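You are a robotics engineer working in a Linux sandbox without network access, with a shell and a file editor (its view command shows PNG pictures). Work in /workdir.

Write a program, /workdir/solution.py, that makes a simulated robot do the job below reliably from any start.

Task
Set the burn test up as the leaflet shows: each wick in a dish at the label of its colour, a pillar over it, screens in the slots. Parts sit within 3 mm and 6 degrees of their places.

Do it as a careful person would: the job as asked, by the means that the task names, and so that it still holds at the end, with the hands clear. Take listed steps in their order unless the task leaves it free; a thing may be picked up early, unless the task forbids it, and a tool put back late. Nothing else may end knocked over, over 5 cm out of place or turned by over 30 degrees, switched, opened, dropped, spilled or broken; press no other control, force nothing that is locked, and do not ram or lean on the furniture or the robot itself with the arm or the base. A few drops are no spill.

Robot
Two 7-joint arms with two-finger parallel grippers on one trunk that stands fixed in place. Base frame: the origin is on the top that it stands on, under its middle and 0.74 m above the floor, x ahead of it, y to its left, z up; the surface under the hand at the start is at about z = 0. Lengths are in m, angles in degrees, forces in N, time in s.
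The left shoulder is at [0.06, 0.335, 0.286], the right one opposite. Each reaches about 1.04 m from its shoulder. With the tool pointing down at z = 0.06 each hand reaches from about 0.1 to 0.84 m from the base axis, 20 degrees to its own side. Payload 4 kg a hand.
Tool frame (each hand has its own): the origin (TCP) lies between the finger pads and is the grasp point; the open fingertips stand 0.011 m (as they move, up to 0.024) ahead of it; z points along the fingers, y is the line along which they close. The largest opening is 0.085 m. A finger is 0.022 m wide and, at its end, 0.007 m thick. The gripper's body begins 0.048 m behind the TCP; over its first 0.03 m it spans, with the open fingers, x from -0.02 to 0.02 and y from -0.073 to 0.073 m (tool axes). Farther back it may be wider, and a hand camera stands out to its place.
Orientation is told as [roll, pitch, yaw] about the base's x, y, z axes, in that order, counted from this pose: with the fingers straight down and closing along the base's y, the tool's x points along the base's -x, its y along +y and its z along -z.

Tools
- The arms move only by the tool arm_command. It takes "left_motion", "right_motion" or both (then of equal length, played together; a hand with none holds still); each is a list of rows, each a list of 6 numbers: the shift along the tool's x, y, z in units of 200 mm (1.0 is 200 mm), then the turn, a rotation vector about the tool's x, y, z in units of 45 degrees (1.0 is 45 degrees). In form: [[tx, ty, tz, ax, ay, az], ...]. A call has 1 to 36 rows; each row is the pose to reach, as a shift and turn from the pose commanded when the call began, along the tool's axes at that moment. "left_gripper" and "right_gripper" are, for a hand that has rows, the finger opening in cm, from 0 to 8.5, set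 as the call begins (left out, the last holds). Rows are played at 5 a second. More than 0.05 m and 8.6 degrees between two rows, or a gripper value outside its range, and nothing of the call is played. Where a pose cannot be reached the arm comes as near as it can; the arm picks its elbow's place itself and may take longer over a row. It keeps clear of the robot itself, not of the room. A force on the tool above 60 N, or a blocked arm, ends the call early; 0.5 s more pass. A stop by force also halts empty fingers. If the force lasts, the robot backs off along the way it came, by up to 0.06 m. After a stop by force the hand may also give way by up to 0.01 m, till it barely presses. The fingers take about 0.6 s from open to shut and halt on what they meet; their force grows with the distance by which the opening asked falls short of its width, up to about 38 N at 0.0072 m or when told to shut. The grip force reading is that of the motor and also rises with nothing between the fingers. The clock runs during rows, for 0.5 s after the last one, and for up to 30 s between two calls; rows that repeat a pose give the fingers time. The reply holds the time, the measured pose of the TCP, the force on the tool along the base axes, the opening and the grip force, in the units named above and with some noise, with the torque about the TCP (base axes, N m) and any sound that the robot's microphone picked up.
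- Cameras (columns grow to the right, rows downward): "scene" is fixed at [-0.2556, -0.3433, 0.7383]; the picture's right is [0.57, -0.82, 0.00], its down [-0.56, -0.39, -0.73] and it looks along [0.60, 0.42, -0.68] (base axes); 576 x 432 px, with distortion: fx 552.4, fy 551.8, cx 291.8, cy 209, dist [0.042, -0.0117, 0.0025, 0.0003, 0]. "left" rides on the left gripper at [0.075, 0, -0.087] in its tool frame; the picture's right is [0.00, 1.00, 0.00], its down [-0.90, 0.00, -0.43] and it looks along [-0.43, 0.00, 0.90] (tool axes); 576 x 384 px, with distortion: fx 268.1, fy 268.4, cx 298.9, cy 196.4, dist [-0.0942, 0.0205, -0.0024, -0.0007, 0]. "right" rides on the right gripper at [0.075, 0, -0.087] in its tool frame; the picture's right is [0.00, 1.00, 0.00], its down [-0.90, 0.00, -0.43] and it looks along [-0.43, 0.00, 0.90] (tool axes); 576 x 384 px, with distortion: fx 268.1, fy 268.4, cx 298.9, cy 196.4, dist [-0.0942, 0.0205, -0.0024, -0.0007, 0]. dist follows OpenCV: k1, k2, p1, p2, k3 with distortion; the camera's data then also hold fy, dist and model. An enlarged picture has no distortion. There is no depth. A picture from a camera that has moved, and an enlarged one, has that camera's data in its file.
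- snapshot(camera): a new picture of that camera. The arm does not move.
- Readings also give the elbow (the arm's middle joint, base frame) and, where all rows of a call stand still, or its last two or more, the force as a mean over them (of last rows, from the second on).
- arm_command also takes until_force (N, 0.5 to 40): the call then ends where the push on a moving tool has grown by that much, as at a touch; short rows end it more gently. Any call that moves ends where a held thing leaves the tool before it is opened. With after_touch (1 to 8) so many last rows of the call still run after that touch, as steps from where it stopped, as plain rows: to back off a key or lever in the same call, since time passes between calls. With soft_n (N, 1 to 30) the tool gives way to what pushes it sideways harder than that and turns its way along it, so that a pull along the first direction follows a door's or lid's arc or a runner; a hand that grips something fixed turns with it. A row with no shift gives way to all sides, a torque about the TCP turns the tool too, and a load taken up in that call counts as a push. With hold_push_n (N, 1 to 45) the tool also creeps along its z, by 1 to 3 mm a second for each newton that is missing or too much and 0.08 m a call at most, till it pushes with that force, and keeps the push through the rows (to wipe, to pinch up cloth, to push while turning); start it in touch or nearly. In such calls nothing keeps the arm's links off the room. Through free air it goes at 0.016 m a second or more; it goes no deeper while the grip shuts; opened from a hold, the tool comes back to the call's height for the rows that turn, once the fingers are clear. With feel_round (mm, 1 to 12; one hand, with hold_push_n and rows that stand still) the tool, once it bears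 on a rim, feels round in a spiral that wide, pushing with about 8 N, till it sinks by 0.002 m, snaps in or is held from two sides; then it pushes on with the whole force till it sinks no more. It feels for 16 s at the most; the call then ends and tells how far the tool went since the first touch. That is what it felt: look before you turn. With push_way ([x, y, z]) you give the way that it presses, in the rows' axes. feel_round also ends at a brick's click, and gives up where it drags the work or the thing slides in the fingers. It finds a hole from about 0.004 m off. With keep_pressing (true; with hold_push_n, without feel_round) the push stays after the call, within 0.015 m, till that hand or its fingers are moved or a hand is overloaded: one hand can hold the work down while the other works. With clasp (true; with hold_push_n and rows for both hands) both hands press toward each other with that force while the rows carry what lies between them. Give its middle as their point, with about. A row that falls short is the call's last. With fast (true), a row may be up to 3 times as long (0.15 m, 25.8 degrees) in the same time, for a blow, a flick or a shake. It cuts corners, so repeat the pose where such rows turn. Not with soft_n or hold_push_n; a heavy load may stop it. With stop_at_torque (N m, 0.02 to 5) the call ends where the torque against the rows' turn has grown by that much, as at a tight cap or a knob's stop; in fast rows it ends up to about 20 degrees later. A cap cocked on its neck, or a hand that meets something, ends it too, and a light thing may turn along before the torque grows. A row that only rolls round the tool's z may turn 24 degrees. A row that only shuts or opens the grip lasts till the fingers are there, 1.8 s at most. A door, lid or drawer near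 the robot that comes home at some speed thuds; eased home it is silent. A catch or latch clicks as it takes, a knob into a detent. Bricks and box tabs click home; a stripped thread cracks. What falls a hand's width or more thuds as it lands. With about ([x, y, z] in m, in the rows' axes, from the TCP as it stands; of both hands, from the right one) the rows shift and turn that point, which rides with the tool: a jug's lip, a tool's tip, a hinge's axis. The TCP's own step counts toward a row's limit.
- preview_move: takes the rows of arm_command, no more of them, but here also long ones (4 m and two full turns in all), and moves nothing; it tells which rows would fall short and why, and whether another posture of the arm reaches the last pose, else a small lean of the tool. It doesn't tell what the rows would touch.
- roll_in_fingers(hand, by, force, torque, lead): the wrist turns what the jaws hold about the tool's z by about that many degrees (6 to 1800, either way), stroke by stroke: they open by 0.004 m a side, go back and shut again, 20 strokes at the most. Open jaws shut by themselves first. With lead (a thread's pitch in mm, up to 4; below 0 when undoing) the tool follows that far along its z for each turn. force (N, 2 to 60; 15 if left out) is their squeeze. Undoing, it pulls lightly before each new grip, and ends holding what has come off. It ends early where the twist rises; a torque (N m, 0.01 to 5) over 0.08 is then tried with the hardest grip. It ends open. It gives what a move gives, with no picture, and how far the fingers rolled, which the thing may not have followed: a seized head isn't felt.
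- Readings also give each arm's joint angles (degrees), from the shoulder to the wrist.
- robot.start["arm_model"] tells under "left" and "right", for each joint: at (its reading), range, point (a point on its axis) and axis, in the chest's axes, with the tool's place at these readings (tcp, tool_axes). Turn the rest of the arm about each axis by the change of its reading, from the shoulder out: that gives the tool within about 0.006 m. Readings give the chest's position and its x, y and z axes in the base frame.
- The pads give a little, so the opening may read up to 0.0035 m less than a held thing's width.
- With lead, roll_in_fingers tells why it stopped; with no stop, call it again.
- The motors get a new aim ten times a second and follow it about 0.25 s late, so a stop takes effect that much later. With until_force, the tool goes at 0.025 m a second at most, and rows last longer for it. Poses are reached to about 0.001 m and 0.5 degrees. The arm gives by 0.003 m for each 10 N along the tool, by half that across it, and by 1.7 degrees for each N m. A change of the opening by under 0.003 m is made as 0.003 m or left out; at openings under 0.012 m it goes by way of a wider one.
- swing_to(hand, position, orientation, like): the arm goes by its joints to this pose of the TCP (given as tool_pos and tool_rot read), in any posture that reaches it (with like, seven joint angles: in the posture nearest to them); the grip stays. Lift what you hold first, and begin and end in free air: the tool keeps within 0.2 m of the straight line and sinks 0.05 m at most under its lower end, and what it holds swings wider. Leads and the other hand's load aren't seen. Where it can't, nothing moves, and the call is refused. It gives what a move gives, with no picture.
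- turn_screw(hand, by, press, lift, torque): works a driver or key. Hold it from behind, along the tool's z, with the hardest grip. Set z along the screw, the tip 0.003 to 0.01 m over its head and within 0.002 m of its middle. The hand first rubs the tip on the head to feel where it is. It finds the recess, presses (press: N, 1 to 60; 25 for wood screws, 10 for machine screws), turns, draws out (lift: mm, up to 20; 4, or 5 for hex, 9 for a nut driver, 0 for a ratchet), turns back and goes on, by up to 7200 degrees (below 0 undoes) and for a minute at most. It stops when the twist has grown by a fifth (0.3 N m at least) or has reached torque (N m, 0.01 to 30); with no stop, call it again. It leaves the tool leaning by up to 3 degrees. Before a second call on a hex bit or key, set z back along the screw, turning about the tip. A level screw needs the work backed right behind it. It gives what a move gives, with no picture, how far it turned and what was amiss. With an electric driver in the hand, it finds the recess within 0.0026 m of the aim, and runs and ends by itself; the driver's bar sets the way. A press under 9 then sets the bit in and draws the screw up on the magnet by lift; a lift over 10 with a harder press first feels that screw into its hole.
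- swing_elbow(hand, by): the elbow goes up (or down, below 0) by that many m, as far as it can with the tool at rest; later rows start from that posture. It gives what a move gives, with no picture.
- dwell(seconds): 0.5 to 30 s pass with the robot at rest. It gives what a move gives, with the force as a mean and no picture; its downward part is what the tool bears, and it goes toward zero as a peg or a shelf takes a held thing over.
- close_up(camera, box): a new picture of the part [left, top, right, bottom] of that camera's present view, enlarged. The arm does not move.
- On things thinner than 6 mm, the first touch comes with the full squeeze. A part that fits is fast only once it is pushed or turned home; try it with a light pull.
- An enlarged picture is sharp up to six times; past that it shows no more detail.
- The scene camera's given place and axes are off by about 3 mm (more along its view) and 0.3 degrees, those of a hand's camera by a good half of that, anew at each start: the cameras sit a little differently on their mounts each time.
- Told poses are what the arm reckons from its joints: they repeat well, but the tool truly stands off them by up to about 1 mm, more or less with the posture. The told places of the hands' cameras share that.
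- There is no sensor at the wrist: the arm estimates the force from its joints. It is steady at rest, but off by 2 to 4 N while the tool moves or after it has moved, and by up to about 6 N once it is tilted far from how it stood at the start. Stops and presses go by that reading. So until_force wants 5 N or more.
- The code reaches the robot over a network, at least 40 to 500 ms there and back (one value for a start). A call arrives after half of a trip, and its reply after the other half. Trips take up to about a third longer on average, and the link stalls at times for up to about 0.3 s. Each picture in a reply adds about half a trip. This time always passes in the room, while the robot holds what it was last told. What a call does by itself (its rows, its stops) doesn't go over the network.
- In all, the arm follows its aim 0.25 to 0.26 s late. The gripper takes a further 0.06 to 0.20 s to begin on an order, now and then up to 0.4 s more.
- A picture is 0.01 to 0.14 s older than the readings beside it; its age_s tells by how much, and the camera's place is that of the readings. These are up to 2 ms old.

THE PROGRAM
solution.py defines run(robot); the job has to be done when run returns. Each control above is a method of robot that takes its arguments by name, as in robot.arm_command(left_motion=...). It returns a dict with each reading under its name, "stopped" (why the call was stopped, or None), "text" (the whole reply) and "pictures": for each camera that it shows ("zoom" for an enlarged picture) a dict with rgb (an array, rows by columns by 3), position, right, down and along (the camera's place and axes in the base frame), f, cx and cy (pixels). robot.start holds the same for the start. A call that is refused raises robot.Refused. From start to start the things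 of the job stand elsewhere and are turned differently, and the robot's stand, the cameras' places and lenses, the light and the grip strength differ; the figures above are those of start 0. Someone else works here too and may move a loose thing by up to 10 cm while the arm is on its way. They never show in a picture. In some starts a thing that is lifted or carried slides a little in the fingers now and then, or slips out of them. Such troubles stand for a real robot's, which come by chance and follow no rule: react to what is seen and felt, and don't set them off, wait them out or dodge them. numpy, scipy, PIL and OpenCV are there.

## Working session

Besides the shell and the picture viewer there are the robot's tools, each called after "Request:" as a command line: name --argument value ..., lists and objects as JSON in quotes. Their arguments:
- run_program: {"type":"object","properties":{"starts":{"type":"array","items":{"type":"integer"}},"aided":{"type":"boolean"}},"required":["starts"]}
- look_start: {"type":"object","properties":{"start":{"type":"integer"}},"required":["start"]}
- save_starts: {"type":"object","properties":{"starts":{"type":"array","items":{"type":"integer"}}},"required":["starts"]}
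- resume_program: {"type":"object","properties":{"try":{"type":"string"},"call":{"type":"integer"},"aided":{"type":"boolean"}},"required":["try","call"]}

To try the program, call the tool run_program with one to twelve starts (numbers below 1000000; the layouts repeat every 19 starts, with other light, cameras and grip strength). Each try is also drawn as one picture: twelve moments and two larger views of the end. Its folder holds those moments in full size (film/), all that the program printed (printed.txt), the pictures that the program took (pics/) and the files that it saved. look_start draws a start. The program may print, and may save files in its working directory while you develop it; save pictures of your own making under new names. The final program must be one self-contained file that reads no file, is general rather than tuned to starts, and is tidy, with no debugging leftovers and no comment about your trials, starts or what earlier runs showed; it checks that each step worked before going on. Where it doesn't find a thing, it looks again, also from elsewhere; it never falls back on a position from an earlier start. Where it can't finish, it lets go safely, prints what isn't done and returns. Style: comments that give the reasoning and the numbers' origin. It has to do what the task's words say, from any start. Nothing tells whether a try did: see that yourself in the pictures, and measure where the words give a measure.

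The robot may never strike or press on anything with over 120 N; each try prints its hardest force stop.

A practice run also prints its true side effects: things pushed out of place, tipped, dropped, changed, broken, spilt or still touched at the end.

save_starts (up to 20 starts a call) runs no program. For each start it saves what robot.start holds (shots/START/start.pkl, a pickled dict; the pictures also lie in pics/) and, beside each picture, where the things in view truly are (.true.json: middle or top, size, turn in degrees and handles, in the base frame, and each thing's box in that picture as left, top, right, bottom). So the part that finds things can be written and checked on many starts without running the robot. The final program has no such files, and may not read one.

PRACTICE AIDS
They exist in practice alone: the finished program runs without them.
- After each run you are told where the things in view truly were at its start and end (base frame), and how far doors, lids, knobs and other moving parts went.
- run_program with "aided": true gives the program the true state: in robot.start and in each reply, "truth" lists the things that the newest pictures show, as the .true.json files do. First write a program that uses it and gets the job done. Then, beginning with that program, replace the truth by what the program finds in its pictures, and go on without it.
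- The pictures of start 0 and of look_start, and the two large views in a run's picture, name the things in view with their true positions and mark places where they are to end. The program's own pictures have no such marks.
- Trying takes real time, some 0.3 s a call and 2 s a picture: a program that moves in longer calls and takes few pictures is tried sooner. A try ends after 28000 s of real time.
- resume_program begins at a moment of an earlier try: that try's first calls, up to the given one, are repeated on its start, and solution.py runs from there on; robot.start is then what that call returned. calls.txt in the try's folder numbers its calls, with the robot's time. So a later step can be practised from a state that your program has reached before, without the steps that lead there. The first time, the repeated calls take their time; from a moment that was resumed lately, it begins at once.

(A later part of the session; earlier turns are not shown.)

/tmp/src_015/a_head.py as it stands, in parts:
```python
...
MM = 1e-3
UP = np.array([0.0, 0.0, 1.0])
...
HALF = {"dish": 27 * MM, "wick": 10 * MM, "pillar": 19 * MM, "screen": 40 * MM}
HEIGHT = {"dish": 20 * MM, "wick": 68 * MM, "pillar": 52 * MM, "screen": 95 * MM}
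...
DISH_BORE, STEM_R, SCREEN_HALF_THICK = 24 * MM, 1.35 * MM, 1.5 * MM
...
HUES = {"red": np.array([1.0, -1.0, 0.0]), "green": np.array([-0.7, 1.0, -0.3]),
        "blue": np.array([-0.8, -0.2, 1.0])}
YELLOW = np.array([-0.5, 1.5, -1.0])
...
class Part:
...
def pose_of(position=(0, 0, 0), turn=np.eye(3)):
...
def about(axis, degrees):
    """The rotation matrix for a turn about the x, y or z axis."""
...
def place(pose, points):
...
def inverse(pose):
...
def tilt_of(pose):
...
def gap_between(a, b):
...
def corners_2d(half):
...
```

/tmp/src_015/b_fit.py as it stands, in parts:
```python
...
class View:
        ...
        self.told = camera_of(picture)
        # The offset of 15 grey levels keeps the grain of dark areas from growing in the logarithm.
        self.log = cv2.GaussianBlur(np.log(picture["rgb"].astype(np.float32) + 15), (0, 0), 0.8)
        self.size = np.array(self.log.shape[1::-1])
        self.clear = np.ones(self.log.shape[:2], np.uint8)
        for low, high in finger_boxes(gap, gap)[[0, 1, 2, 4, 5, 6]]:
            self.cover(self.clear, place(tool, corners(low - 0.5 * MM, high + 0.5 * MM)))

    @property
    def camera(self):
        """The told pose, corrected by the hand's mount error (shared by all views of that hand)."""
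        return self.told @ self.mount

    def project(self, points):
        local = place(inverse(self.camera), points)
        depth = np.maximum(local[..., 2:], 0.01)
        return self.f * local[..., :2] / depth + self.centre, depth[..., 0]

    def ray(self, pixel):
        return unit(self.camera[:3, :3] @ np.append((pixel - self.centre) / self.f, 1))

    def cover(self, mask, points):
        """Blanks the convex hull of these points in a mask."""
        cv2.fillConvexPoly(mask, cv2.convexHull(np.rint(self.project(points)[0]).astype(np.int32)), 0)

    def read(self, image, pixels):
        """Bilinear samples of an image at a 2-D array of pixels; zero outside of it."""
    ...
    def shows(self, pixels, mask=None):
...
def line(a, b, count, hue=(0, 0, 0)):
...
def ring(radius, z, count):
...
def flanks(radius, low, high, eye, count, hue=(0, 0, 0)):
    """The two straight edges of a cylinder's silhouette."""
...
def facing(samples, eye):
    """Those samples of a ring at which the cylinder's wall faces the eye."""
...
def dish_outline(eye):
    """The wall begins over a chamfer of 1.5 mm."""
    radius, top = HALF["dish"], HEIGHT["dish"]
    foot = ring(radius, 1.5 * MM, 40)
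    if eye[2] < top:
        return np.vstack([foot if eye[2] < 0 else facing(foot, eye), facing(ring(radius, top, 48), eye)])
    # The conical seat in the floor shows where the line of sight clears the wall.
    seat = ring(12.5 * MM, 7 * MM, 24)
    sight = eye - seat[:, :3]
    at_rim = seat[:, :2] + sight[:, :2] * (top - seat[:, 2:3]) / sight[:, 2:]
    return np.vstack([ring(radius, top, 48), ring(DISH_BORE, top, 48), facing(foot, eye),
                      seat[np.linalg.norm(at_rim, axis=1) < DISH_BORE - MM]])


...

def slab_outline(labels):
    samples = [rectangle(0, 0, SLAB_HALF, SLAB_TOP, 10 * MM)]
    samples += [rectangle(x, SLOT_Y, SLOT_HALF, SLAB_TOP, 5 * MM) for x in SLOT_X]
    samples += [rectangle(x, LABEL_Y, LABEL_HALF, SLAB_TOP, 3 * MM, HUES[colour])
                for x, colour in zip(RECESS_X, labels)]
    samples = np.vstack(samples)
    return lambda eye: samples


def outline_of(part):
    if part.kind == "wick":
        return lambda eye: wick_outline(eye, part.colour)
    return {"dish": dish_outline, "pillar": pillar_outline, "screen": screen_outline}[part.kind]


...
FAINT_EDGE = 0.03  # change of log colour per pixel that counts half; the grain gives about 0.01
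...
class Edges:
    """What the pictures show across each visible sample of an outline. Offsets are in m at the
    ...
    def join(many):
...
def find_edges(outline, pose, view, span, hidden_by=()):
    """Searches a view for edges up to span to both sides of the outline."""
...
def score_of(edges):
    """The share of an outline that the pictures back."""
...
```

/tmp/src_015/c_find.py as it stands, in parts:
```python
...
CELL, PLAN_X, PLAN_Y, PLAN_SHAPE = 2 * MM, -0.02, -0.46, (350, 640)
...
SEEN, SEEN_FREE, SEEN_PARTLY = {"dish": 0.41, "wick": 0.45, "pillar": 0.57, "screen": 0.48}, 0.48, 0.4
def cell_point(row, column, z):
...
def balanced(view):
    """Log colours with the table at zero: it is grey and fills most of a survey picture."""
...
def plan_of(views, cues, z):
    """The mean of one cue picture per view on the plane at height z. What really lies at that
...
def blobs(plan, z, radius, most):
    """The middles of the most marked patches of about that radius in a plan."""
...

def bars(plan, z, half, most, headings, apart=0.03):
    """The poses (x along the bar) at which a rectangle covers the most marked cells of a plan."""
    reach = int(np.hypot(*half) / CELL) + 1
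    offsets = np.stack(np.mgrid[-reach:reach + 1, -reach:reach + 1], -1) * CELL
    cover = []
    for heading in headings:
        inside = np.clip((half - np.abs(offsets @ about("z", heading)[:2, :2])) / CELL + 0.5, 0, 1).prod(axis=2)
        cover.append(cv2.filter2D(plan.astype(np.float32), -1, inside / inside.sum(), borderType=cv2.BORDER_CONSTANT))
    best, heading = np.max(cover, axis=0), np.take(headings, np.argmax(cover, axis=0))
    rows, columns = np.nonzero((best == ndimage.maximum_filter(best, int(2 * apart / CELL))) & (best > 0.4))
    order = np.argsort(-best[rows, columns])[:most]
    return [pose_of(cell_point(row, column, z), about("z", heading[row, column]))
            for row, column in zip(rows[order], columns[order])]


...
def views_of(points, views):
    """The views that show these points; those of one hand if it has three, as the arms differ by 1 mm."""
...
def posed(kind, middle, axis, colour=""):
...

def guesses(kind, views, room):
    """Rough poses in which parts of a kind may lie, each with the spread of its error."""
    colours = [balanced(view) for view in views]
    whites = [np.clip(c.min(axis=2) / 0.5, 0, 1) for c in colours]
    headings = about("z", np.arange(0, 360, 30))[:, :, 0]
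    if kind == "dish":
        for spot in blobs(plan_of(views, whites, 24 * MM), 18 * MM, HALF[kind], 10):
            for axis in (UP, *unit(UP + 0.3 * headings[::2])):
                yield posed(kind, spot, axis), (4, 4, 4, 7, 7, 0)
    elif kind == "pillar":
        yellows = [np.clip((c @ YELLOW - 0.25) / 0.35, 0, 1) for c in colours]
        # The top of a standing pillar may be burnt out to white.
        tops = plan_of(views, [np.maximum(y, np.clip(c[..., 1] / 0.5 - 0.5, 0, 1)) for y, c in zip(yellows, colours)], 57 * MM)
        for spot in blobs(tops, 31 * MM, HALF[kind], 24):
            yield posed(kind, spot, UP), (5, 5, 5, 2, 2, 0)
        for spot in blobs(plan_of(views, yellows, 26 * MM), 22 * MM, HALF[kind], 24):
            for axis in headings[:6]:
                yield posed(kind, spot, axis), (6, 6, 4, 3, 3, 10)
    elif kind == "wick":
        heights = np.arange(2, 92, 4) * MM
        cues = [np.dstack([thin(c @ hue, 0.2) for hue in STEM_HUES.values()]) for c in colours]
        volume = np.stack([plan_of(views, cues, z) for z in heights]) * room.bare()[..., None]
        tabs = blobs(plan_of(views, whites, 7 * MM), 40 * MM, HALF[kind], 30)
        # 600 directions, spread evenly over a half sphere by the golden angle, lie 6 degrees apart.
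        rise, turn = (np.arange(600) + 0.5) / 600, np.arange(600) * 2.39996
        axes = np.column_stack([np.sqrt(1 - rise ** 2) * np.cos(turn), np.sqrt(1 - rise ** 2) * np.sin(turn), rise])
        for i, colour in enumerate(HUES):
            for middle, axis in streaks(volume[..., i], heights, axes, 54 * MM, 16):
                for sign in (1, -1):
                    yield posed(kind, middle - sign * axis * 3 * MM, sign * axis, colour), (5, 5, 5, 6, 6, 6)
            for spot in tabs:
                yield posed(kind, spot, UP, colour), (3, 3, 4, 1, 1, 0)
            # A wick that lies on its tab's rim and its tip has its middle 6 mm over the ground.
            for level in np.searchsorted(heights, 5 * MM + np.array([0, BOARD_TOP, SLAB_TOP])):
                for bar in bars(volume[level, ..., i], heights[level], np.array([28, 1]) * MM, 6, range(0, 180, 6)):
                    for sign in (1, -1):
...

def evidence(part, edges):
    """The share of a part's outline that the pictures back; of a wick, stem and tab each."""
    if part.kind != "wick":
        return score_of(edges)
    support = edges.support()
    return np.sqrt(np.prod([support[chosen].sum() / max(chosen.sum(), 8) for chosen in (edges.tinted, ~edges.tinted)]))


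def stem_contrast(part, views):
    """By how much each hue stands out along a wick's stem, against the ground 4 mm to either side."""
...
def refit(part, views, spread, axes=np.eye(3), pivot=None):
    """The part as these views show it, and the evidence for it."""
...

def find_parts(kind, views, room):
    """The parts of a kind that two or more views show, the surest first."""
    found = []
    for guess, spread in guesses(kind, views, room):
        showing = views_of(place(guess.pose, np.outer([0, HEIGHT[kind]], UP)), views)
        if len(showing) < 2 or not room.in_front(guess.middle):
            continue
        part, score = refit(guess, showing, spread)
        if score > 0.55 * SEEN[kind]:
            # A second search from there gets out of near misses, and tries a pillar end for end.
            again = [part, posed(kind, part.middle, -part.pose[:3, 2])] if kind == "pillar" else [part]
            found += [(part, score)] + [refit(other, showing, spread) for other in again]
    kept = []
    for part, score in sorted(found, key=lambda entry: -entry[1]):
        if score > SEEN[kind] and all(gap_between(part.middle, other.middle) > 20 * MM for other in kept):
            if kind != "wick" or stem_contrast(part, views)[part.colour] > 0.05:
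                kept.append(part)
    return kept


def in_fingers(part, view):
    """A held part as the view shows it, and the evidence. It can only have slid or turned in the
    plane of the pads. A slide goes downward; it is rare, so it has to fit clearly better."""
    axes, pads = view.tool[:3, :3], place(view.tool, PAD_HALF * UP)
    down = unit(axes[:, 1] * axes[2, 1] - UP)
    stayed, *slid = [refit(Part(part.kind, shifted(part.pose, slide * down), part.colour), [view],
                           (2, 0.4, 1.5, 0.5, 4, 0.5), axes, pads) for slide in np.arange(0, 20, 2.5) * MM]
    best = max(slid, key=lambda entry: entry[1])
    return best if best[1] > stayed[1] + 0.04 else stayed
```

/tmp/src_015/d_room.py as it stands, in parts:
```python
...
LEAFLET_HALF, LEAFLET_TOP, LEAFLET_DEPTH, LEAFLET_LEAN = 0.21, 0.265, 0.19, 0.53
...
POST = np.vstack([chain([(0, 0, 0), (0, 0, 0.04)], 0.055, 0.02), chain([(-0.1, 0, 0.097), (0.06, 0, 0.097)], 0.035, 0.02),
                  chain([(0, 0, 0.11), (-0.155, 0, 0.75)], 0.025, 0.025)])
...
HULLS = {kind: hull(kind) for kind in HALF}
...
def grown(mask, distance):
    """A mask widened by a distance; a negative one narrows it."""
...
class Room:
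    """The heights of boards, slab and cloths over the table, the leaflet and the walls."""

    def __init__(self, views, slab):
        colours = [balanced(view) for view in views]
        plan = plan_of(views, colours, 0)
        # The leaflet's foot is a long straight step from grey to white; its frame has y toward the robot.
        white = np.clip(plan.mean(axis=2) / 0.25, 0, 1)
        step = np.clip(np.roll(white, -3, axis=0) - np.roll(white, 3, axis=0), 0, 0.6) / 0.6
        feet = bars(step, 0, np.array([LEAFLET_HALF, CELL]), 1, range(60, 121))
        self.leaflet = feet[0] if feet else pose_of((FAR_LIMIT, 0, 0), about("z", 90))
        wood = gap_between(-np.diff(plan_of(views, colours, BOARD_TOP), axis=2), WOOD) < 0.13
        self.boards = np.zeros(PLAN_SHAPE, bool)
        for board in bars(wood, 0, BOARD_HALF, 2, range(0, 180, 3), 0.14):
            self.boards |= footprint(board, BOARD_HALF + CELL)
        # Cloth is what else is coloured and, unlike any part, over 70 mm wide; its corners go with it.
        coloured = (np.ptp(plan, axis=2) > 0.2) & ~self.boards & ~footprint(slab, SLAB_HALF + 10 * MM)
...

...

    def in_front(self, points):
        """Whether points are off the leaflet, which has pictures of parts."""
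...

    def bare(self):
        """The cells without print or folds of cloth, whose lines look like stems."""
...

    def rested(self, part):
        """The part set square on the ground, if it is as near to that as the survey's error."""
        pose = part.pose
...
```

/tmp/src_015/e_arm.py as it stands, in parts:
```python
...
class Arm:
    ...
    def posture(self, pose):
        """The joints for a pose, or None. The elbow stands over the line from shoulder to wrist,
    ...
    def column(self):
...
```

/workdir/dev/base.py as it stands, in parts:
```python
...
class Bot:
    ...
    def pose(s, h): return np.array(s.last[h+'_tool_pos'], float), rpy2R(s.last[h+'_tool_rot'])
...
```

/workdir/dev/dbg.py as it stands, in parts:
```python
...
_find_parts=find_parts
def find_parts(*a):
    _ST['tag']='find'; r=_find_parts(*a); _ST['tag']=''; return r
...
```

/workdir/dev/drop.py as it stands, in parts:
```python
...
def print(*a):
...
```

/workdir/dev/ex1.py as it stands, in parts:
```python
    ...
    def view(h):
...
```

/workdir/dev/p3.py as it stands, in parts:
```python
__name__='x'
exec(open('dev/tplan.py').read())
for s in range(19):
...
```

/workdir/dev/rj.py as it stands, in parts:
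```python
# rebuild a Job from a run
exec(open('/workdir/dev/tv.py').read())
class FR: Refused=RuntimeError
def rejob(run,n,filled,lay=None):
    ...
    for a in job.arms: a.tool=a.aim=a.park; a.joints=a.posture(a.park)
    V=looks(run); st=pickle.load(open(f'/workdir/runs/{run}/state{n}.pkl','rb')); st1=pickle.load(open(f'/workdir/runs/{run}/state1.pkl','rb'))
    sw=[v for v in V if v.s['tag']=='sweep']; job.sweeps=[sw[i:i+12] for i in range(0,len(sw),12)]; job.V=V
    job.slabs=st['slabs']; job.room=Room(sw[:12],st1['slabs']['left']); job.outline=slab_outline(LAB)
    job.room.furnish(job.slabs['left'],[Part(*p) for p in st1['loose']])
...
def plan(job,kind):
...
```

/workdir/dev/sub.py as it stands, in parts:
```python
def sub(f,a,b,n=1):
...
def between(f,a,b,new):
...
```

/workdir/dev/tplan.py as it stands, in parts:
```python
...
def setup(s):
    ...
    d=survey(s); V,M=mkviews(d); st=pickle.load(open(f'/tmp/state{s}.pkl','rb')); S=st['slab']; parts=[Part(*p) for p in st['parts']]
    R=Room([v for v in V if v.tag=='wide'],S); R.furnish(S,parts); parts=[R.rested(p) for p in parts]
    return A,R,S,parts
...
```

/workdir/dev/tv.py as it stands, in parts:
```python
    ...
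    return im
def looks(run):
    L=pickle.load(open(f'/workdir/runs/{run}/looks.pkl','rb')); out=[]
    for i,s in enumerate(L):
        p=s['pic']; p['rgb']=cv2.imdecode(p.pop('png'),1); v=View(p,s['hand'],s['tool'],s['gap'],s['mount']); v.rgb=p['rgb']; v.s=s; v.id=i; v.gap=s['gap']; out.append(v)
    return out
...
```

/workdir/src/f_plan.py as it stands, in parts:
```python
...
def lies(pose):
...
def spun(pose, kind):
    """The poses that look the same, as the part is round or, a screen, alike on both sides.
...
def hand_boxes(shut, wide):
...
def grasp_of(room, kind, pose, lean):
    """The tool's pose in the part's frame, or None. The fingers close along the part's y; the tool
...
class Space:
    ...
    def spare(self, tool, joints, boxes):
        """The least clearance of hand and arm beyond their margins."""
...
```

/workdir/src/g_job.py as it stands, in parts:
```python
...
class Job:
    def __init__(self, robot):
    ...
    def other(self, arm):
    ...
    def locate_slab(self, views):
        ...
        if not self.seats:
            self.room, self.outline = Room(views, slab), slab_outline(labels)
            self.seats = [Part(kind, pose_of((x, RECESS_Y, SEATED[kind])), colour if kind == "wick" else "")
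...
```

View /workdir/view/a.png

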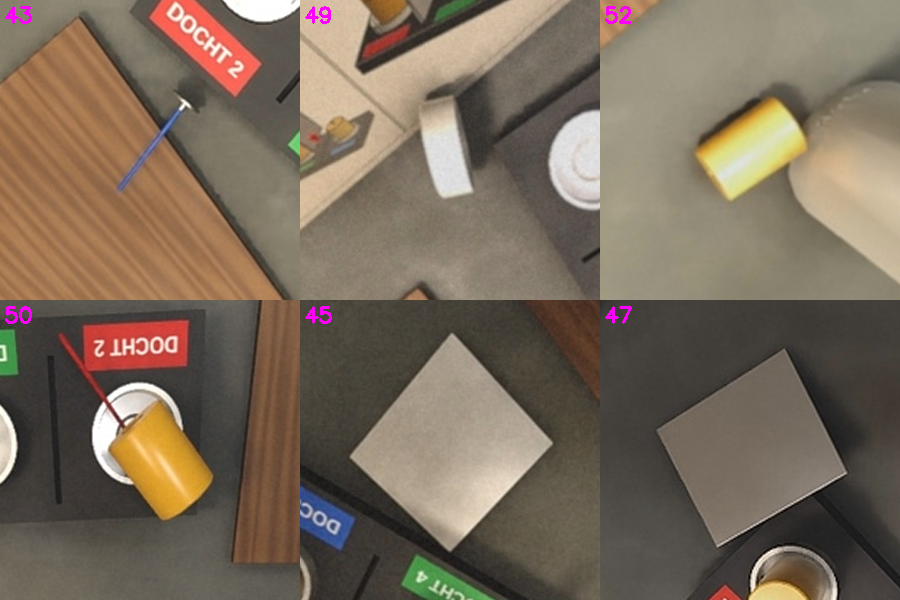

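```bash
cd /workdir; cat runs/018_*/log.txt | grep DROP | awk '{print $3}' | sort | uniq -c; cat runs/018_*/log.txt | grep "PRINT" | grep -v dropped | cut -c8-90 | sort | uniq -c; python3 dev/story.py 018_start45 screen 900 1300 | grep -E "DROP|SURVEY" ; python3 dev/story.py 018_start47 screen 800 1400 | grep -E "DROP|SURVEY"; python3 dev/story.py 018_start46 screen 800 1400 | grep -E "DROP|SURVEY"; tail -32 runs/018_start48/log.txt | grep -E "lower|CHECK|HELD" | cut -c1-150
cat > /tmp/t1.py <<'E'
exec(open('/workdir/dev/rj.py').read())
np.set_printoptions(suppress=True,precision=1,linewidth=200)
job=rejob('018_start52',8,[0,1,2,3,4,5,7,8]); sp,parts,goals=plan(job,'pillar'); p=parts[0]; print(p.middle,p.pose[:3,2]*100)
bx=hand_boxes(.034,.052)
for lean in range(-170,181,10):
    g=[(i,grasp_of(job.room,'pillar',s,lean),s) for i,s in enumerate(spun(p.pose,'pillar'))]; g=[x for x in g if x[1] is not None and x[0] in (0,12)]
    for i,gr,s in g:
        o=[]
        for S in sp(p):
            j=S.arm.posture(s@gr); o.append('--' if j is None else '%.0f'%(S.spare(s@gr,j,bx)*1e3))
        print(lean,i,o,end=' | ')
E
python3 /tmp/t1.py
```

```text
      9 dish
      7 pillar
      2 screen
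      8 wick
      1 PRINT A blue wick is askew.
      1 PRINT A red wick is not at its place.
      1 PRINT Not done: blue wick, pillar, pillar, pillar, screen, screen
      1 PRINT Not done: dish, red wick, green wick, blue wick, pillar, pillar, pillar, scre
      1 PRINT Not done: pillar, screen, screen
      2 PRINT Not done: screen
      1 PRINT The burn test is set up.
     10 PRINT Trouble: a dish is not in sight
      8 PRINT Trouble: a screen is not in sight
      1 PRINT Trouble: the left arm was stopped: stopped in row 10 (left hand): the held th
      9 PRINT Trouble: there is no free way to move a pillar
      6 PRINT Trouble: there is no free way to move a screen
      9 PRINT Trouble: there is no free way to move a wick
1089.7 DROP screen 7 15 [454.8 51.2 148.9]
1170.0 SURVEY screen[71 4 58]/2
1238.8 SURVEY 
 888.2 SURVEY screen[428 -117 55]/2 screen[364 -125 56]/1
1123.8 DROP screen 15 26 [397.3 40. 194.5]
1204.5 SURVEY screen[72 4 58]/1
1275.0 SURVEY 
1343.0 SURVEY 
 844.2 DROP pillar 11 26 [328.1 -49.9 153.6]
 927.6 SURVEY screen[381 -147 56]/2 screen[446 -147 56]/1
1005.8 DROP pillar 7 32 [ 272.8 -155.5 156.2]
1077.9 SURVEY screen[382 -147 56]/2 screen[447 -146 56]/2
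 310.6   fit v49 blue wick 0.74 moved [-0.5 -1.8  0.8] 9.6deg err [-0.5  0.5 -0.4] tilt 9.6/10 CHECK n3
[0.1 0.4 0. ] [ -3.3 -99.9   1.5]
-140 0 ['-16', '--'] | -130 0 ['--', '--'] | -120 0 ['--', '--'] | -110 0 ['--', '--'] | -100 0 ['--', '--'] | -90 0 ['--', '--'] | -80 0 ['--', '--'] | -70 0 ['--', '-73'] | -60 0 ['--', '-58'] | -50 0 ['--', '-58'] | -40 0 ['--', '--'] | -30 0 ['--', '--'] | 30 12 ['--', '--'] | 40 12 ['--', '--'] | 50 12 ['--', '-58'] | 60 12 ['--', '-58'] | 70 12 ['--', '-60'] | 80 12 ['--', '-60'] | 90 12 ['--', '--'] | 100 12 ['--', '--'] | 110 12 ['--', '--'] | 120 12 ['--', '--'] | 130 12 ['--', '--'] | 140 12 ['-16', '--'] | 
```

```bash
cd /workdir; cp -r src /tmp/src_018; cat > /tmp/e.py <<'E'
exec(open('/workdir/dev/sub.py').read())
sub('src/a_head.py','''    @property
    def middle(self):
        return place(self.pose, UP * HEIGHT[self.kind] / 2)
''','''    @property
    def middle(self):
        return place(self.pose, UP * HEIGHT[self.kind] / 2)

    @property
    def fallen(self):
        """Whether it is a screen that leans too far to get a finger behind it."""
        return self.kind == "screen" and abs(self.pose[2, 1]) > np.sin(np.radians(20))
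''')
sub('src/b_fit.py','''        return np.vstack([foot if eye[2] < 0 else facing(foot, eye), facing(ring(radius, top, 48), eye)])
''','''        return np.vstack([foot if eye[2] < 0 else facing(foot, eye), facing(ring(radius, top, 48), eye),
                          flanks(radius, 3 * MM, top - MM, eye, 6)])
''')
sub('src/b_fit.py','''def slab_outline(labels):''','''def face_outline(eye):
    """The face of a screen that is turned to the eye."""
    y = np.sign(eye[1]) * SCREEN_HALF_THICK
    ends = [(x, y, z + HEIGHT["screen"] / 2) for x, z in corners_2d([HALF["screen"], HEIGHT["screen"] / 2])]
    return np.vstack([line(a, b, 24) for a, b in zip(ends, ends[1:] + ends[:1])])


def slab_outline(labels):''')
sub('src/b_fit.py','''    return {"dish": dish_outline''','''    if part.fallen:
        return face_outline
    return {"dish": dish_outline''')
between('src/c_find.py','''def bars(plan''','''    best, heading = np.max(cover''','''def bars(plan, z, half, most, headings, apart=0.03, frame=0):
    """The poses (x along the bar) at which a rectangle covers the most marked cells of a plan.
    With a frame's width, only the frame is to be marked, and what lies in it blank."""
    reach = int(np.hypot(*half) / CELL) + 1
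    offsets = np.stack(np.mgrid[-reach:reach + 1, -reach:reach + 1], -1) * CELL
    cover = []
    for heading in headings:
        depth = half - np.abs(offsets @ about("z", heading)[:2, :2])
        outer, inner = (np.clip((depth - inset) / CELL + 0.5, 0, 1).prod(axis=2) for inset in (0, frame))
        kernel = (outer - inner) / (outer - inner).sum() - inner / inner.sum() if frame else outer / outer.sum()
        cover.append(cv2.filter2D(plan.astype(np.float32), -1, kernel, borderType=cv2.BORDER_CONSTANT))
''')
sub('src/c_find.py','''(best > 0.4))
    order''','''(best > (0.1 if frame else 0.4)))
    order''')
sub('src/c_find.py','''def guesses(kind, views, room):
    """Rough poses in which parts of a kind may lie, each with the spread of its error."""
    colours = [balanced(view) for view in views]
    whites = [np.clip(c.min(axis=2) / 0.5, 0, 1) for c in colours]
''','''def whiteness(colours):
    return np.clip(colours.min(axis=2) / 0.5, 0, 1)


def yellowness(colours):
    return np.clip((colours @ YELLOW - 0.25) / 0.35, 0, 1)


def directions(count):
    """Directions that the golden angle spreads evenly over the upper half sphere; 600 lie 6 degrees apart."""
    rise, turn = (np.arange(count) + 0.5) / count, np.arange(count) * 2.39996
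    return np.column_stack([np.sqrt(1 - rise ** 2) * np.cos(turn), np.sqrt(1 - rise ** 2) * np.sin(turn), rise])


def guesses(kind, views, room):
    """Rough poses in which parts of a kind may lie, each with the spread of its error."""
    colours = [balanced(view) for view in views]
    whites = [whiteness(c) for c in colours]
''')
sub('src/c_find.py','''        yellows = [np.clip((c @ YELLOW - 0.25) / 0.35, 0, 1) for c in colours]
''','''        yellows = [yellowness(c) for c in colours]
''')
between('src/c_find.py','''        # 600 directions, spread evenly''','''        for i, colour in enumerate(HUES):
            for middle''','')
sub('src/c_find.py','heights, axes, 54 * MM, 16)','heights, directions(600), 54 * MM, 16)')
sub('src/c_find.py','''def evidence(part, edges):''','''def stray_guesses(kind, views, room):
    """Further guesses, for a part that has fallen: at any slant, and on top of other things."""
    colours = [balanced(view) for view in views]
    if kind == "screen":
        slopes = [np.linalg.norm(np.gradient(view.log, axis=(0, 1)), axis=0).max(axis=2) for view in views]
        edges = [cv2.dilate(slope ** 2 / (slope ** 2 + FAINT_EDGE ** 2), np.ones((3, 3), np.uint8)) for slope in slopes]
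        half = np.array([HALF[kind], HEIGHT[kind] / 2]) + 3 * MM
        for z in np.array([3, 15, 30, 50, 80]) * MM:
            for bar in bars(plan_of(views, edges, z) * room.bare(), z, half, 6, range(0, 180, 4), frame=7 * MM):
                for roll, pitch in ((0, 0), (20, 0), (-20, 0), (0, 20), (0, -20)):
                    pose = bar @ pose_of(turn=about("y", pitch) @ about("x", 90 + roll))
                    yield Part(kind, pose @ pose_of(-UP * HEIGHT[kind] / 2)), (4, 4, 6, 8, 8, 3)
    elif kind != "wick":
        cues = [(whiteness if kind == "dish" else yellowness)(c) for c in colours]
        for z in np.array([25, 45, 65]) * MM:
            for spot in blobs(plan_of(views, cues, z) * room.bare(), z, HALF["pillar"], 8):
                for axis in directions(30):
                    yield posed(kind, spot, axis), (5, 5, 7, 10, 10, 10)


def evidence(part, edges):''')
sub('src/c_find.py','''def find_parts(kind, views, room):
    """The parts of a kind that two or more views show, the surest first."""
    found = []
    for guess, spread in guesses(kind, views, room):''','''def find_parts(kind, views, room, guesser):
    """The parts of a kind that two or more views show, the surest first."""
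    found = []
    for guess, spread in guesser(kind, views, room):''')
sub('src/c_find.py','''tries a pillar end for end.
            again = [part, posed(kind, part.middle, -part.pose[:3, 2])] if kind == "pillar" else [part]''','''tries the part end for end.
            either_way = kind == "pillar" or kind == "dish" and lies(part.pose)
            again = [part] + [posed(kind, part.middle, -part.pose[:3, 2])] * int(either_way)''')
E
python3 /tmp/e.py; sed -i 's/^def find_parts(\*a):/def find_parts(*a):/' dev/dbg.py
cat > /tmp/t3.py <<'E'
exec(open('/workdir/dev/rj.py').read())
np.set_printoptions(suppress=True,precision=0,linewidth=200)
for run,kind,ks in eval(sys.argv[1]):
    job=rejob(run,1,[])
    for k in ks:
        V=job.sweeps[k]; t=time.time(); out=[]
        for p in find_parts(kind,V,job.room,stray_guesses):
            sh=views_of(place(p.pose,np.outer([0,HEIGHT[kind]],UP)),V); e=Edges.join([find_edges(outline_of(p),p.pose,v,0) for v in sh])
            out.append('%s/%.0f %.2f n%d'%(p.middle*1e3,tilt_of(p.pose),score_of(e),len(sh)))
        print(run,kind,k,'%.0fs'%(time.time()-t),' | '.join(out),flush=True)
E
python3 /tmp/t3.py "[('018_start45','screen',[-1,-2,-3,0]),('018_start47','screen',[-1,-2,-3,0])]" & python3 /tmp/t3.py "[('018_start49','dish',[-1,-2,-3]),('018_start50','pillar',[-1])]"; wait
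```

```text
018_start45 screen -1 6s [421. 121.  -1.]/88 0.84 n4 | [422. 112.  32.]/129 0.53 n3
018_start45 screen -2 6s [422. 119.  -1.]/91 0.57 n4
018_start45 screen -3 6s [421. 121.  -0.]/86 0.73 n4 | [423. 116.  27.]/119 0.49 n4 | [373. 738.  15.]/86 0.48 n2
018_start49 dish -1 20s [389. 700.  55.]/107 0.68 n2 | [347. 241.  24.]/1 0.60 n4 | [507. 291.  27.]/89 0.63 n3 | [445. 229.  25.]/1 0.58 n4 | [393. 685.  72.]/79 0.57 n2 | [ 63. 368.  61.]/90 0.56 n2 | [396. 699.  37.]/116 0.50 n2 | [322. 629.  29.]/107 0.49 n3 | [238. 207.  18.]/100 0.49 n3 | [343. 217.  62.]/88 0.33 n4 | [542. 381.  56.]/87 0.56 n2 | [335. 647.  26.]/59 0.46 n3 | [518.  -5.  72.]/89 0.46 n2 | [230. 672.  41.]/122 0.44 n2 | [250. 199.  40.]/93 0.44 n3
018_start45 screen 0 6s [342. 225.  24.]/90 0.63 n3 | [373. 732.  22.]/85 0.49 n2 | [379. 749.   4.]/91 0.48 n2
018_start49 dish -2 265s [565.  -6.  45.]/81 0.69 n2 | [587. -17.  26.]/81 0.67 n2 | [509. 292.  27.]/91 0.65 n2 | [447. 229.  25.]/0 0.58 n5 | [348. 241.  24.]/0 0.57 n5 | [ 52. 368.  74.]/90 0.57 n2 | [-23. 377.  29.]/89 0.55 n2 | [251. 512.  25.]/91 0.45 n3 | [347. 244.  47.]/128 0.45 n5 | [349. 228.  78.]/67 0.44 n3 | [ 12. 377.  45.]/90 0.42 n2 | [446. 230.  45.]/131 0.42 n4 | [231. 510.  19.]/81 0.40 n4 | [491. 291.  76.]/124 0.37 n3
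018_start49 dish -3 20s [508. 291.  25.]/86 0.70 n2 | [347. 241.  24.]/1 0.58 n4 | [446. 229.  24.]/1 0.58 n3 | [505. 294.  48.]/86 0.56 n2 | [399. 698.  48.]/64 0.55 n2 | [ 58. 368.  65.]/90 0.54 n2 | [396. 693.  75.]/79 0.52 n2 | [516. 298.  68.]/88 0.46 n2 | [ 61. 368.  39.]/89 0.44 n2 | [524. -12.  69.]/93 0.44 n2 | [381. 703.  38.]/87 0.42 n2 | [519.  -2.  47.]/87 0.42 n2 | [362. 219.  42.]/73 0.42 n4
018_start50 pillar -1 22s [294.  -4.  53.]/96 0.66 n6 | [ 259. -190.   34.]/2 0.67 n5 | [ 317. -145.   34.]/1 0.67 n6
```

```bash
cd /workdir; free -m | head -2; cat > /tmp/e.py <<'E'
exec(open('/workdir/dev/sub.py').read())
sub('src/d_room.py','''    def __init__(self, views, slab):
''','''    def __init__(self, views, slab, columns):
        self.robot = np.vstack([POST, *columns])
''')
between('src/d_room.py','''    def in_front(self''','''    def rested''','''    def vacant(self, points):
        """Whether points are off the leaflet, which has pictures of parts, and off the robot's stand."""
        along, ahead, _ = np.moveaxis(place(inverse(self.leaflet), points), -1, 0)
        off_robot = np.all([gap_between(points, sphere[:3]) > sphere[3] - 5 * MM for sphere in self.robot], axis=0)
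        return ((ahead > 0) | (np.abs(along) > LEAFLET_HALF + 20 * MM)) & off_robot

    def bare(self):
        """The cells without print or folds of cloth, whose lines look like stems."""
        return self.vacant(cell_point(*np.indices(PLAN_SHAPE), 0)) & ~grown(self.cloth, -8 * MM)

''')
sub('src/g_job.py','Room(views, slab), slab_outline(labels)','Room(views, slab, map(Arm.column, self.arms)), slab_outline(labels)')
between('src/c_find.py','''def stray_guesses''','''def evidence''','''def surface_cue(kind, view):
    """0 to 1 where a picture shows what such a part's surface may be: white, yellow or just plain."""
    if kind != "screen":
        return (whiteness if kind == "dish" else yellowness)(balanced(view))
    slope = np.linalg.norm(np.gradient(view.log, axis=(0, 1)), axis=0).max(axis=2)
    return cv2.erode(FAINT_EDGE ** 2 / (slope ** 2 + FAINT_EDGE ** 2), np.ones((3, 3), np.uint8))


def stray_guesses(kind, views, room):
    """Further guesses, for a part that has fallen: at any slant, and on top of other things."""
    cues, bare = [surface_cue(kind, view) for view in views], room.bare()
    for z in np.array([3, 15, 30, 50, 80] if kind == "screen" else [25, 45, 65]) * MM:
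        plan = plan_of(views, cues, z)
        if kind == "screen":
            half = np.array([HALF[kind], HEIGHT[kind] / 2]) + 3 * MM
            edges = plan_of(views, [1 - cue for cue in cues], z) * bare
            for bar in bars(edges, z, half, 6, range(0, 180, 4), frame=7 * MM):
                for roll, pitch in ((0, 0), (20, 0), (-20, 0), (0, 20), (0, -20)):
                    pose = bar @ pose_of(turn=about("y", pitch) @ about("x", 90 + roll))
                    yield Part(kind, pose @ pose_of(-UP * HEIGHT[kind] / 2)), (4, 4, 6, 8, 8, 3)
        else:
            for spot in blobs(plan * bare, z, HALF["pillar"], 8):
                for axis in directions(30):
                    yield posed(kind, spot, axis), (5, 5, 7, 10, 10, 10)


''')
between('src/c_find.py','''def find_parts''','''def in_fingers''','''def ends_of(part):
    return place(part.pose, np.outer([0, HEIGHT[part.kind]], UP))


def fit_guesses(guessed, views, room):
    """The parts that two or more views bear out, the surest first, several to a spot."""
    found = []
    for guess, spread in guessed:
        showing, kind = views_of(ends_of(guess), views), guess.kind
        if len(showing) < 2 or not room.vacant(guess.middle):
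            continue
        part, score = refit(guess, showing, spread)
        if score > 0.55 * SEEN[kind]:
            # A second search from there gets out of near misses, and tries the part end for end.
            again = [part]
            if kind == "pillar" or kind == "dish" and lies(part.pose):
                again.append(posed(kind, part.middle, -part.pose[:3, 2]))
            found += [(part, score)] + [refit(other, showing, spread) for other in again]
    return [part for part, score in sorted(found, key=lambda entry: -entry[1])
            if score > SEEN[part.kind] and room.vacant(ends_of(part)).all()]


def distinct(parts, apart):
    kept = []
    for part in parts:
        if all(gap_between(part.middle, other.middle) > apart for other in kept):
            kept.append(part)
    return kept


def find_parts(kind, views, room):
    found = fit_guesses(guesses(kind, views, room), views, room)
    return distinct((part for part in found if kind != "wick" or stem_contrast(part, views)[part.colour] > 0.05), 20 * MM)


def find_strays(kind, views, room):
    """Fallen parts. From the side their outlines are plain rectangles, which many things have,
    so the surface within has to look right too."""
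    def surface(part):
        inner = 0.3 * part.middle + 0.7 * place(part.pose, HULLS[kind])
        pixels = [view.project(inner)[0] for view in views]
        return np.concatenate([view.read(cue, at[None])[0][view.shows(at)] for view, cue, at in zip(views, cues, pixels)]).mean()

    if kind == "wick":
        return []  # find_parts tries all of its slants
    cues = [surface_cue(kind, view) for view in views]
    found = fit_guesses(stray_guesses(kind, views, room), views, room)
    for part in found: part.surf=surface(part)
    return distinct((part for part in found if surface(part) > 0.0), 35 * MM)


''')
sub('dev/rj.py',"job.room=Room(sw[:12],st1['slabs']['left'])","job.room=Room(sw[:12],st1['slabs']['left'],[a.column() for a in job.arms])")
sub('dev/rj.py',"V=looks(run);","V=looks(run,True);")
sub('dev/tplan.py',"v.tag=='wide'],S)","v.tag=='wide'],S,[a.column() for a in A.values()])")
sub('dev/tv.py',"def looks(run):","def looks(run,only=False):")
sub('dev/tv.py',"""        p=s['pic']; p['rgb']""","""        if only and s['tag']!='sweep': continue
        p=s['pic']; p['rgb']""")
E
python3 /tmp/e.py; sed -i 's/find_parts(kind,V,job.room,stray_guesses)/find_strays(kind,V,job.room)/; s/%.2f n%d.%(p.middle\*1e3,tilt_of(p.pose),score_of(e),len(sh))/%.2f n%d s%.2f'"'"'%(p.middle*1e3,tilt_of(p.pose),score_of(e),len(sh),p.surf)/' /tmp/t3.py; sed -i 's/^    job=rejob(run,1,\[\])/    job=V=None; job=rejob(run,1,[])/' /tmp/t3.py
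timeout 550 python3 /tmp/t3.py "[('018_start45','screen',[-1,-2,-3,0]),('018_start47','screen',[-1,-2,-3,0]),('018_start49','dish',[-1,-2,-3]),('018_start50','pillar',[-1])]"
```

```text
               total        used        free      shared  buff/cache   available
Mem:            3984         373        3453          13         388        3611
018_start45 screen -1 5s [421. 121.  -1.]/88 0.84 n4 s0.90
018_start45 screen -2 6s [422. 119.  -1.]/91 0.57 n4 s0.91
018_start45 screen -3 5s [421. 121.  -0.]/86 0.73 n4 s0.92
018_start45 screen 0 5s 
018_start47 screen -1 5s [422. 149.  12.]/91 0.87 n3 s0.94
018_start47 screen -2 6s [423. 148.  14.]/90 0.92 n3 s0.91
018_start47 screen -3 6s [423. 148.  13.]/90 0.73 n4 s0.93
018_start47 screen 0 6s [345. 172.  30.]/79 0.57 n4 s0.51 | [201. 709.   5.]/78 0.48 n2 s0.25
018_start49 dish -1 20s [388. 699.  54.]/107 0.70 n2 s0.26 | [347. 241.  24.]/1 0.60 n4 s0.81 | [507. 291.  27.]/89 0.63 n3 s0.48 | [446. 229.  25.]/1 0.58 n4 s0.82 | [328. 629.  24.]/108 0.56 n3 s0.13 | [519. 377.  58.]/84 0.43 n3 s0.17 | [242. 207.  32.]/80 0.52 n3 s0.29 | [351. 216.  56.]/88 0.31 n4 s0.50 | [224. 674.  71.]/126 0.41 n1 s0.16 | [250. 512.  22.]/92 0.45 n4 s0.13 | [316. 646.  58.]/57 0.46 n2 s0.17
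018_start49 dish -2 21s [509. 292.  26.]/90 0.63 n2 s0.55 | [447. 229.  25.]/0 0.58 n5 s0.66 | [348. 241.  24.]/0 0.57 n5 s0.70 | [-22. 376.  30.]/90 0.56 n2 s0.56 | [ 10. 373.  45.]/90 0.53 n2 s0.59 | [231. 510.  17.]/82 0.38 n5 s0.09 | [441. 207.  81.]/113 0.43 n3 s0.20
018_start49 dish -3 24s [508. 291.  25.]/86 0.70 n2 s0.53 | [347. 241.  24.]/1 0.58 n4 s0.78 | [446. 229.  24.]/2 0.58 n3 s0.82 | [399. 698.  48.]/64 0.54 n2 s0.25 | [313. 634.  24.]/101 0.47 n3 s0.06 | [235. 675.  84.]/84 0.42 n2 s0.18 | [503. 297.  66.]/89 0.42 n2 s0.56
018_start50 pillar -1 21s [294.  -5.  53.]/96 0.66 n6 s0.91 | [ 259. -190.   34.]/2 0.67 n5 s0.64 | [ 317. -145.   34.]/1 0.67 n6 s0.47
```

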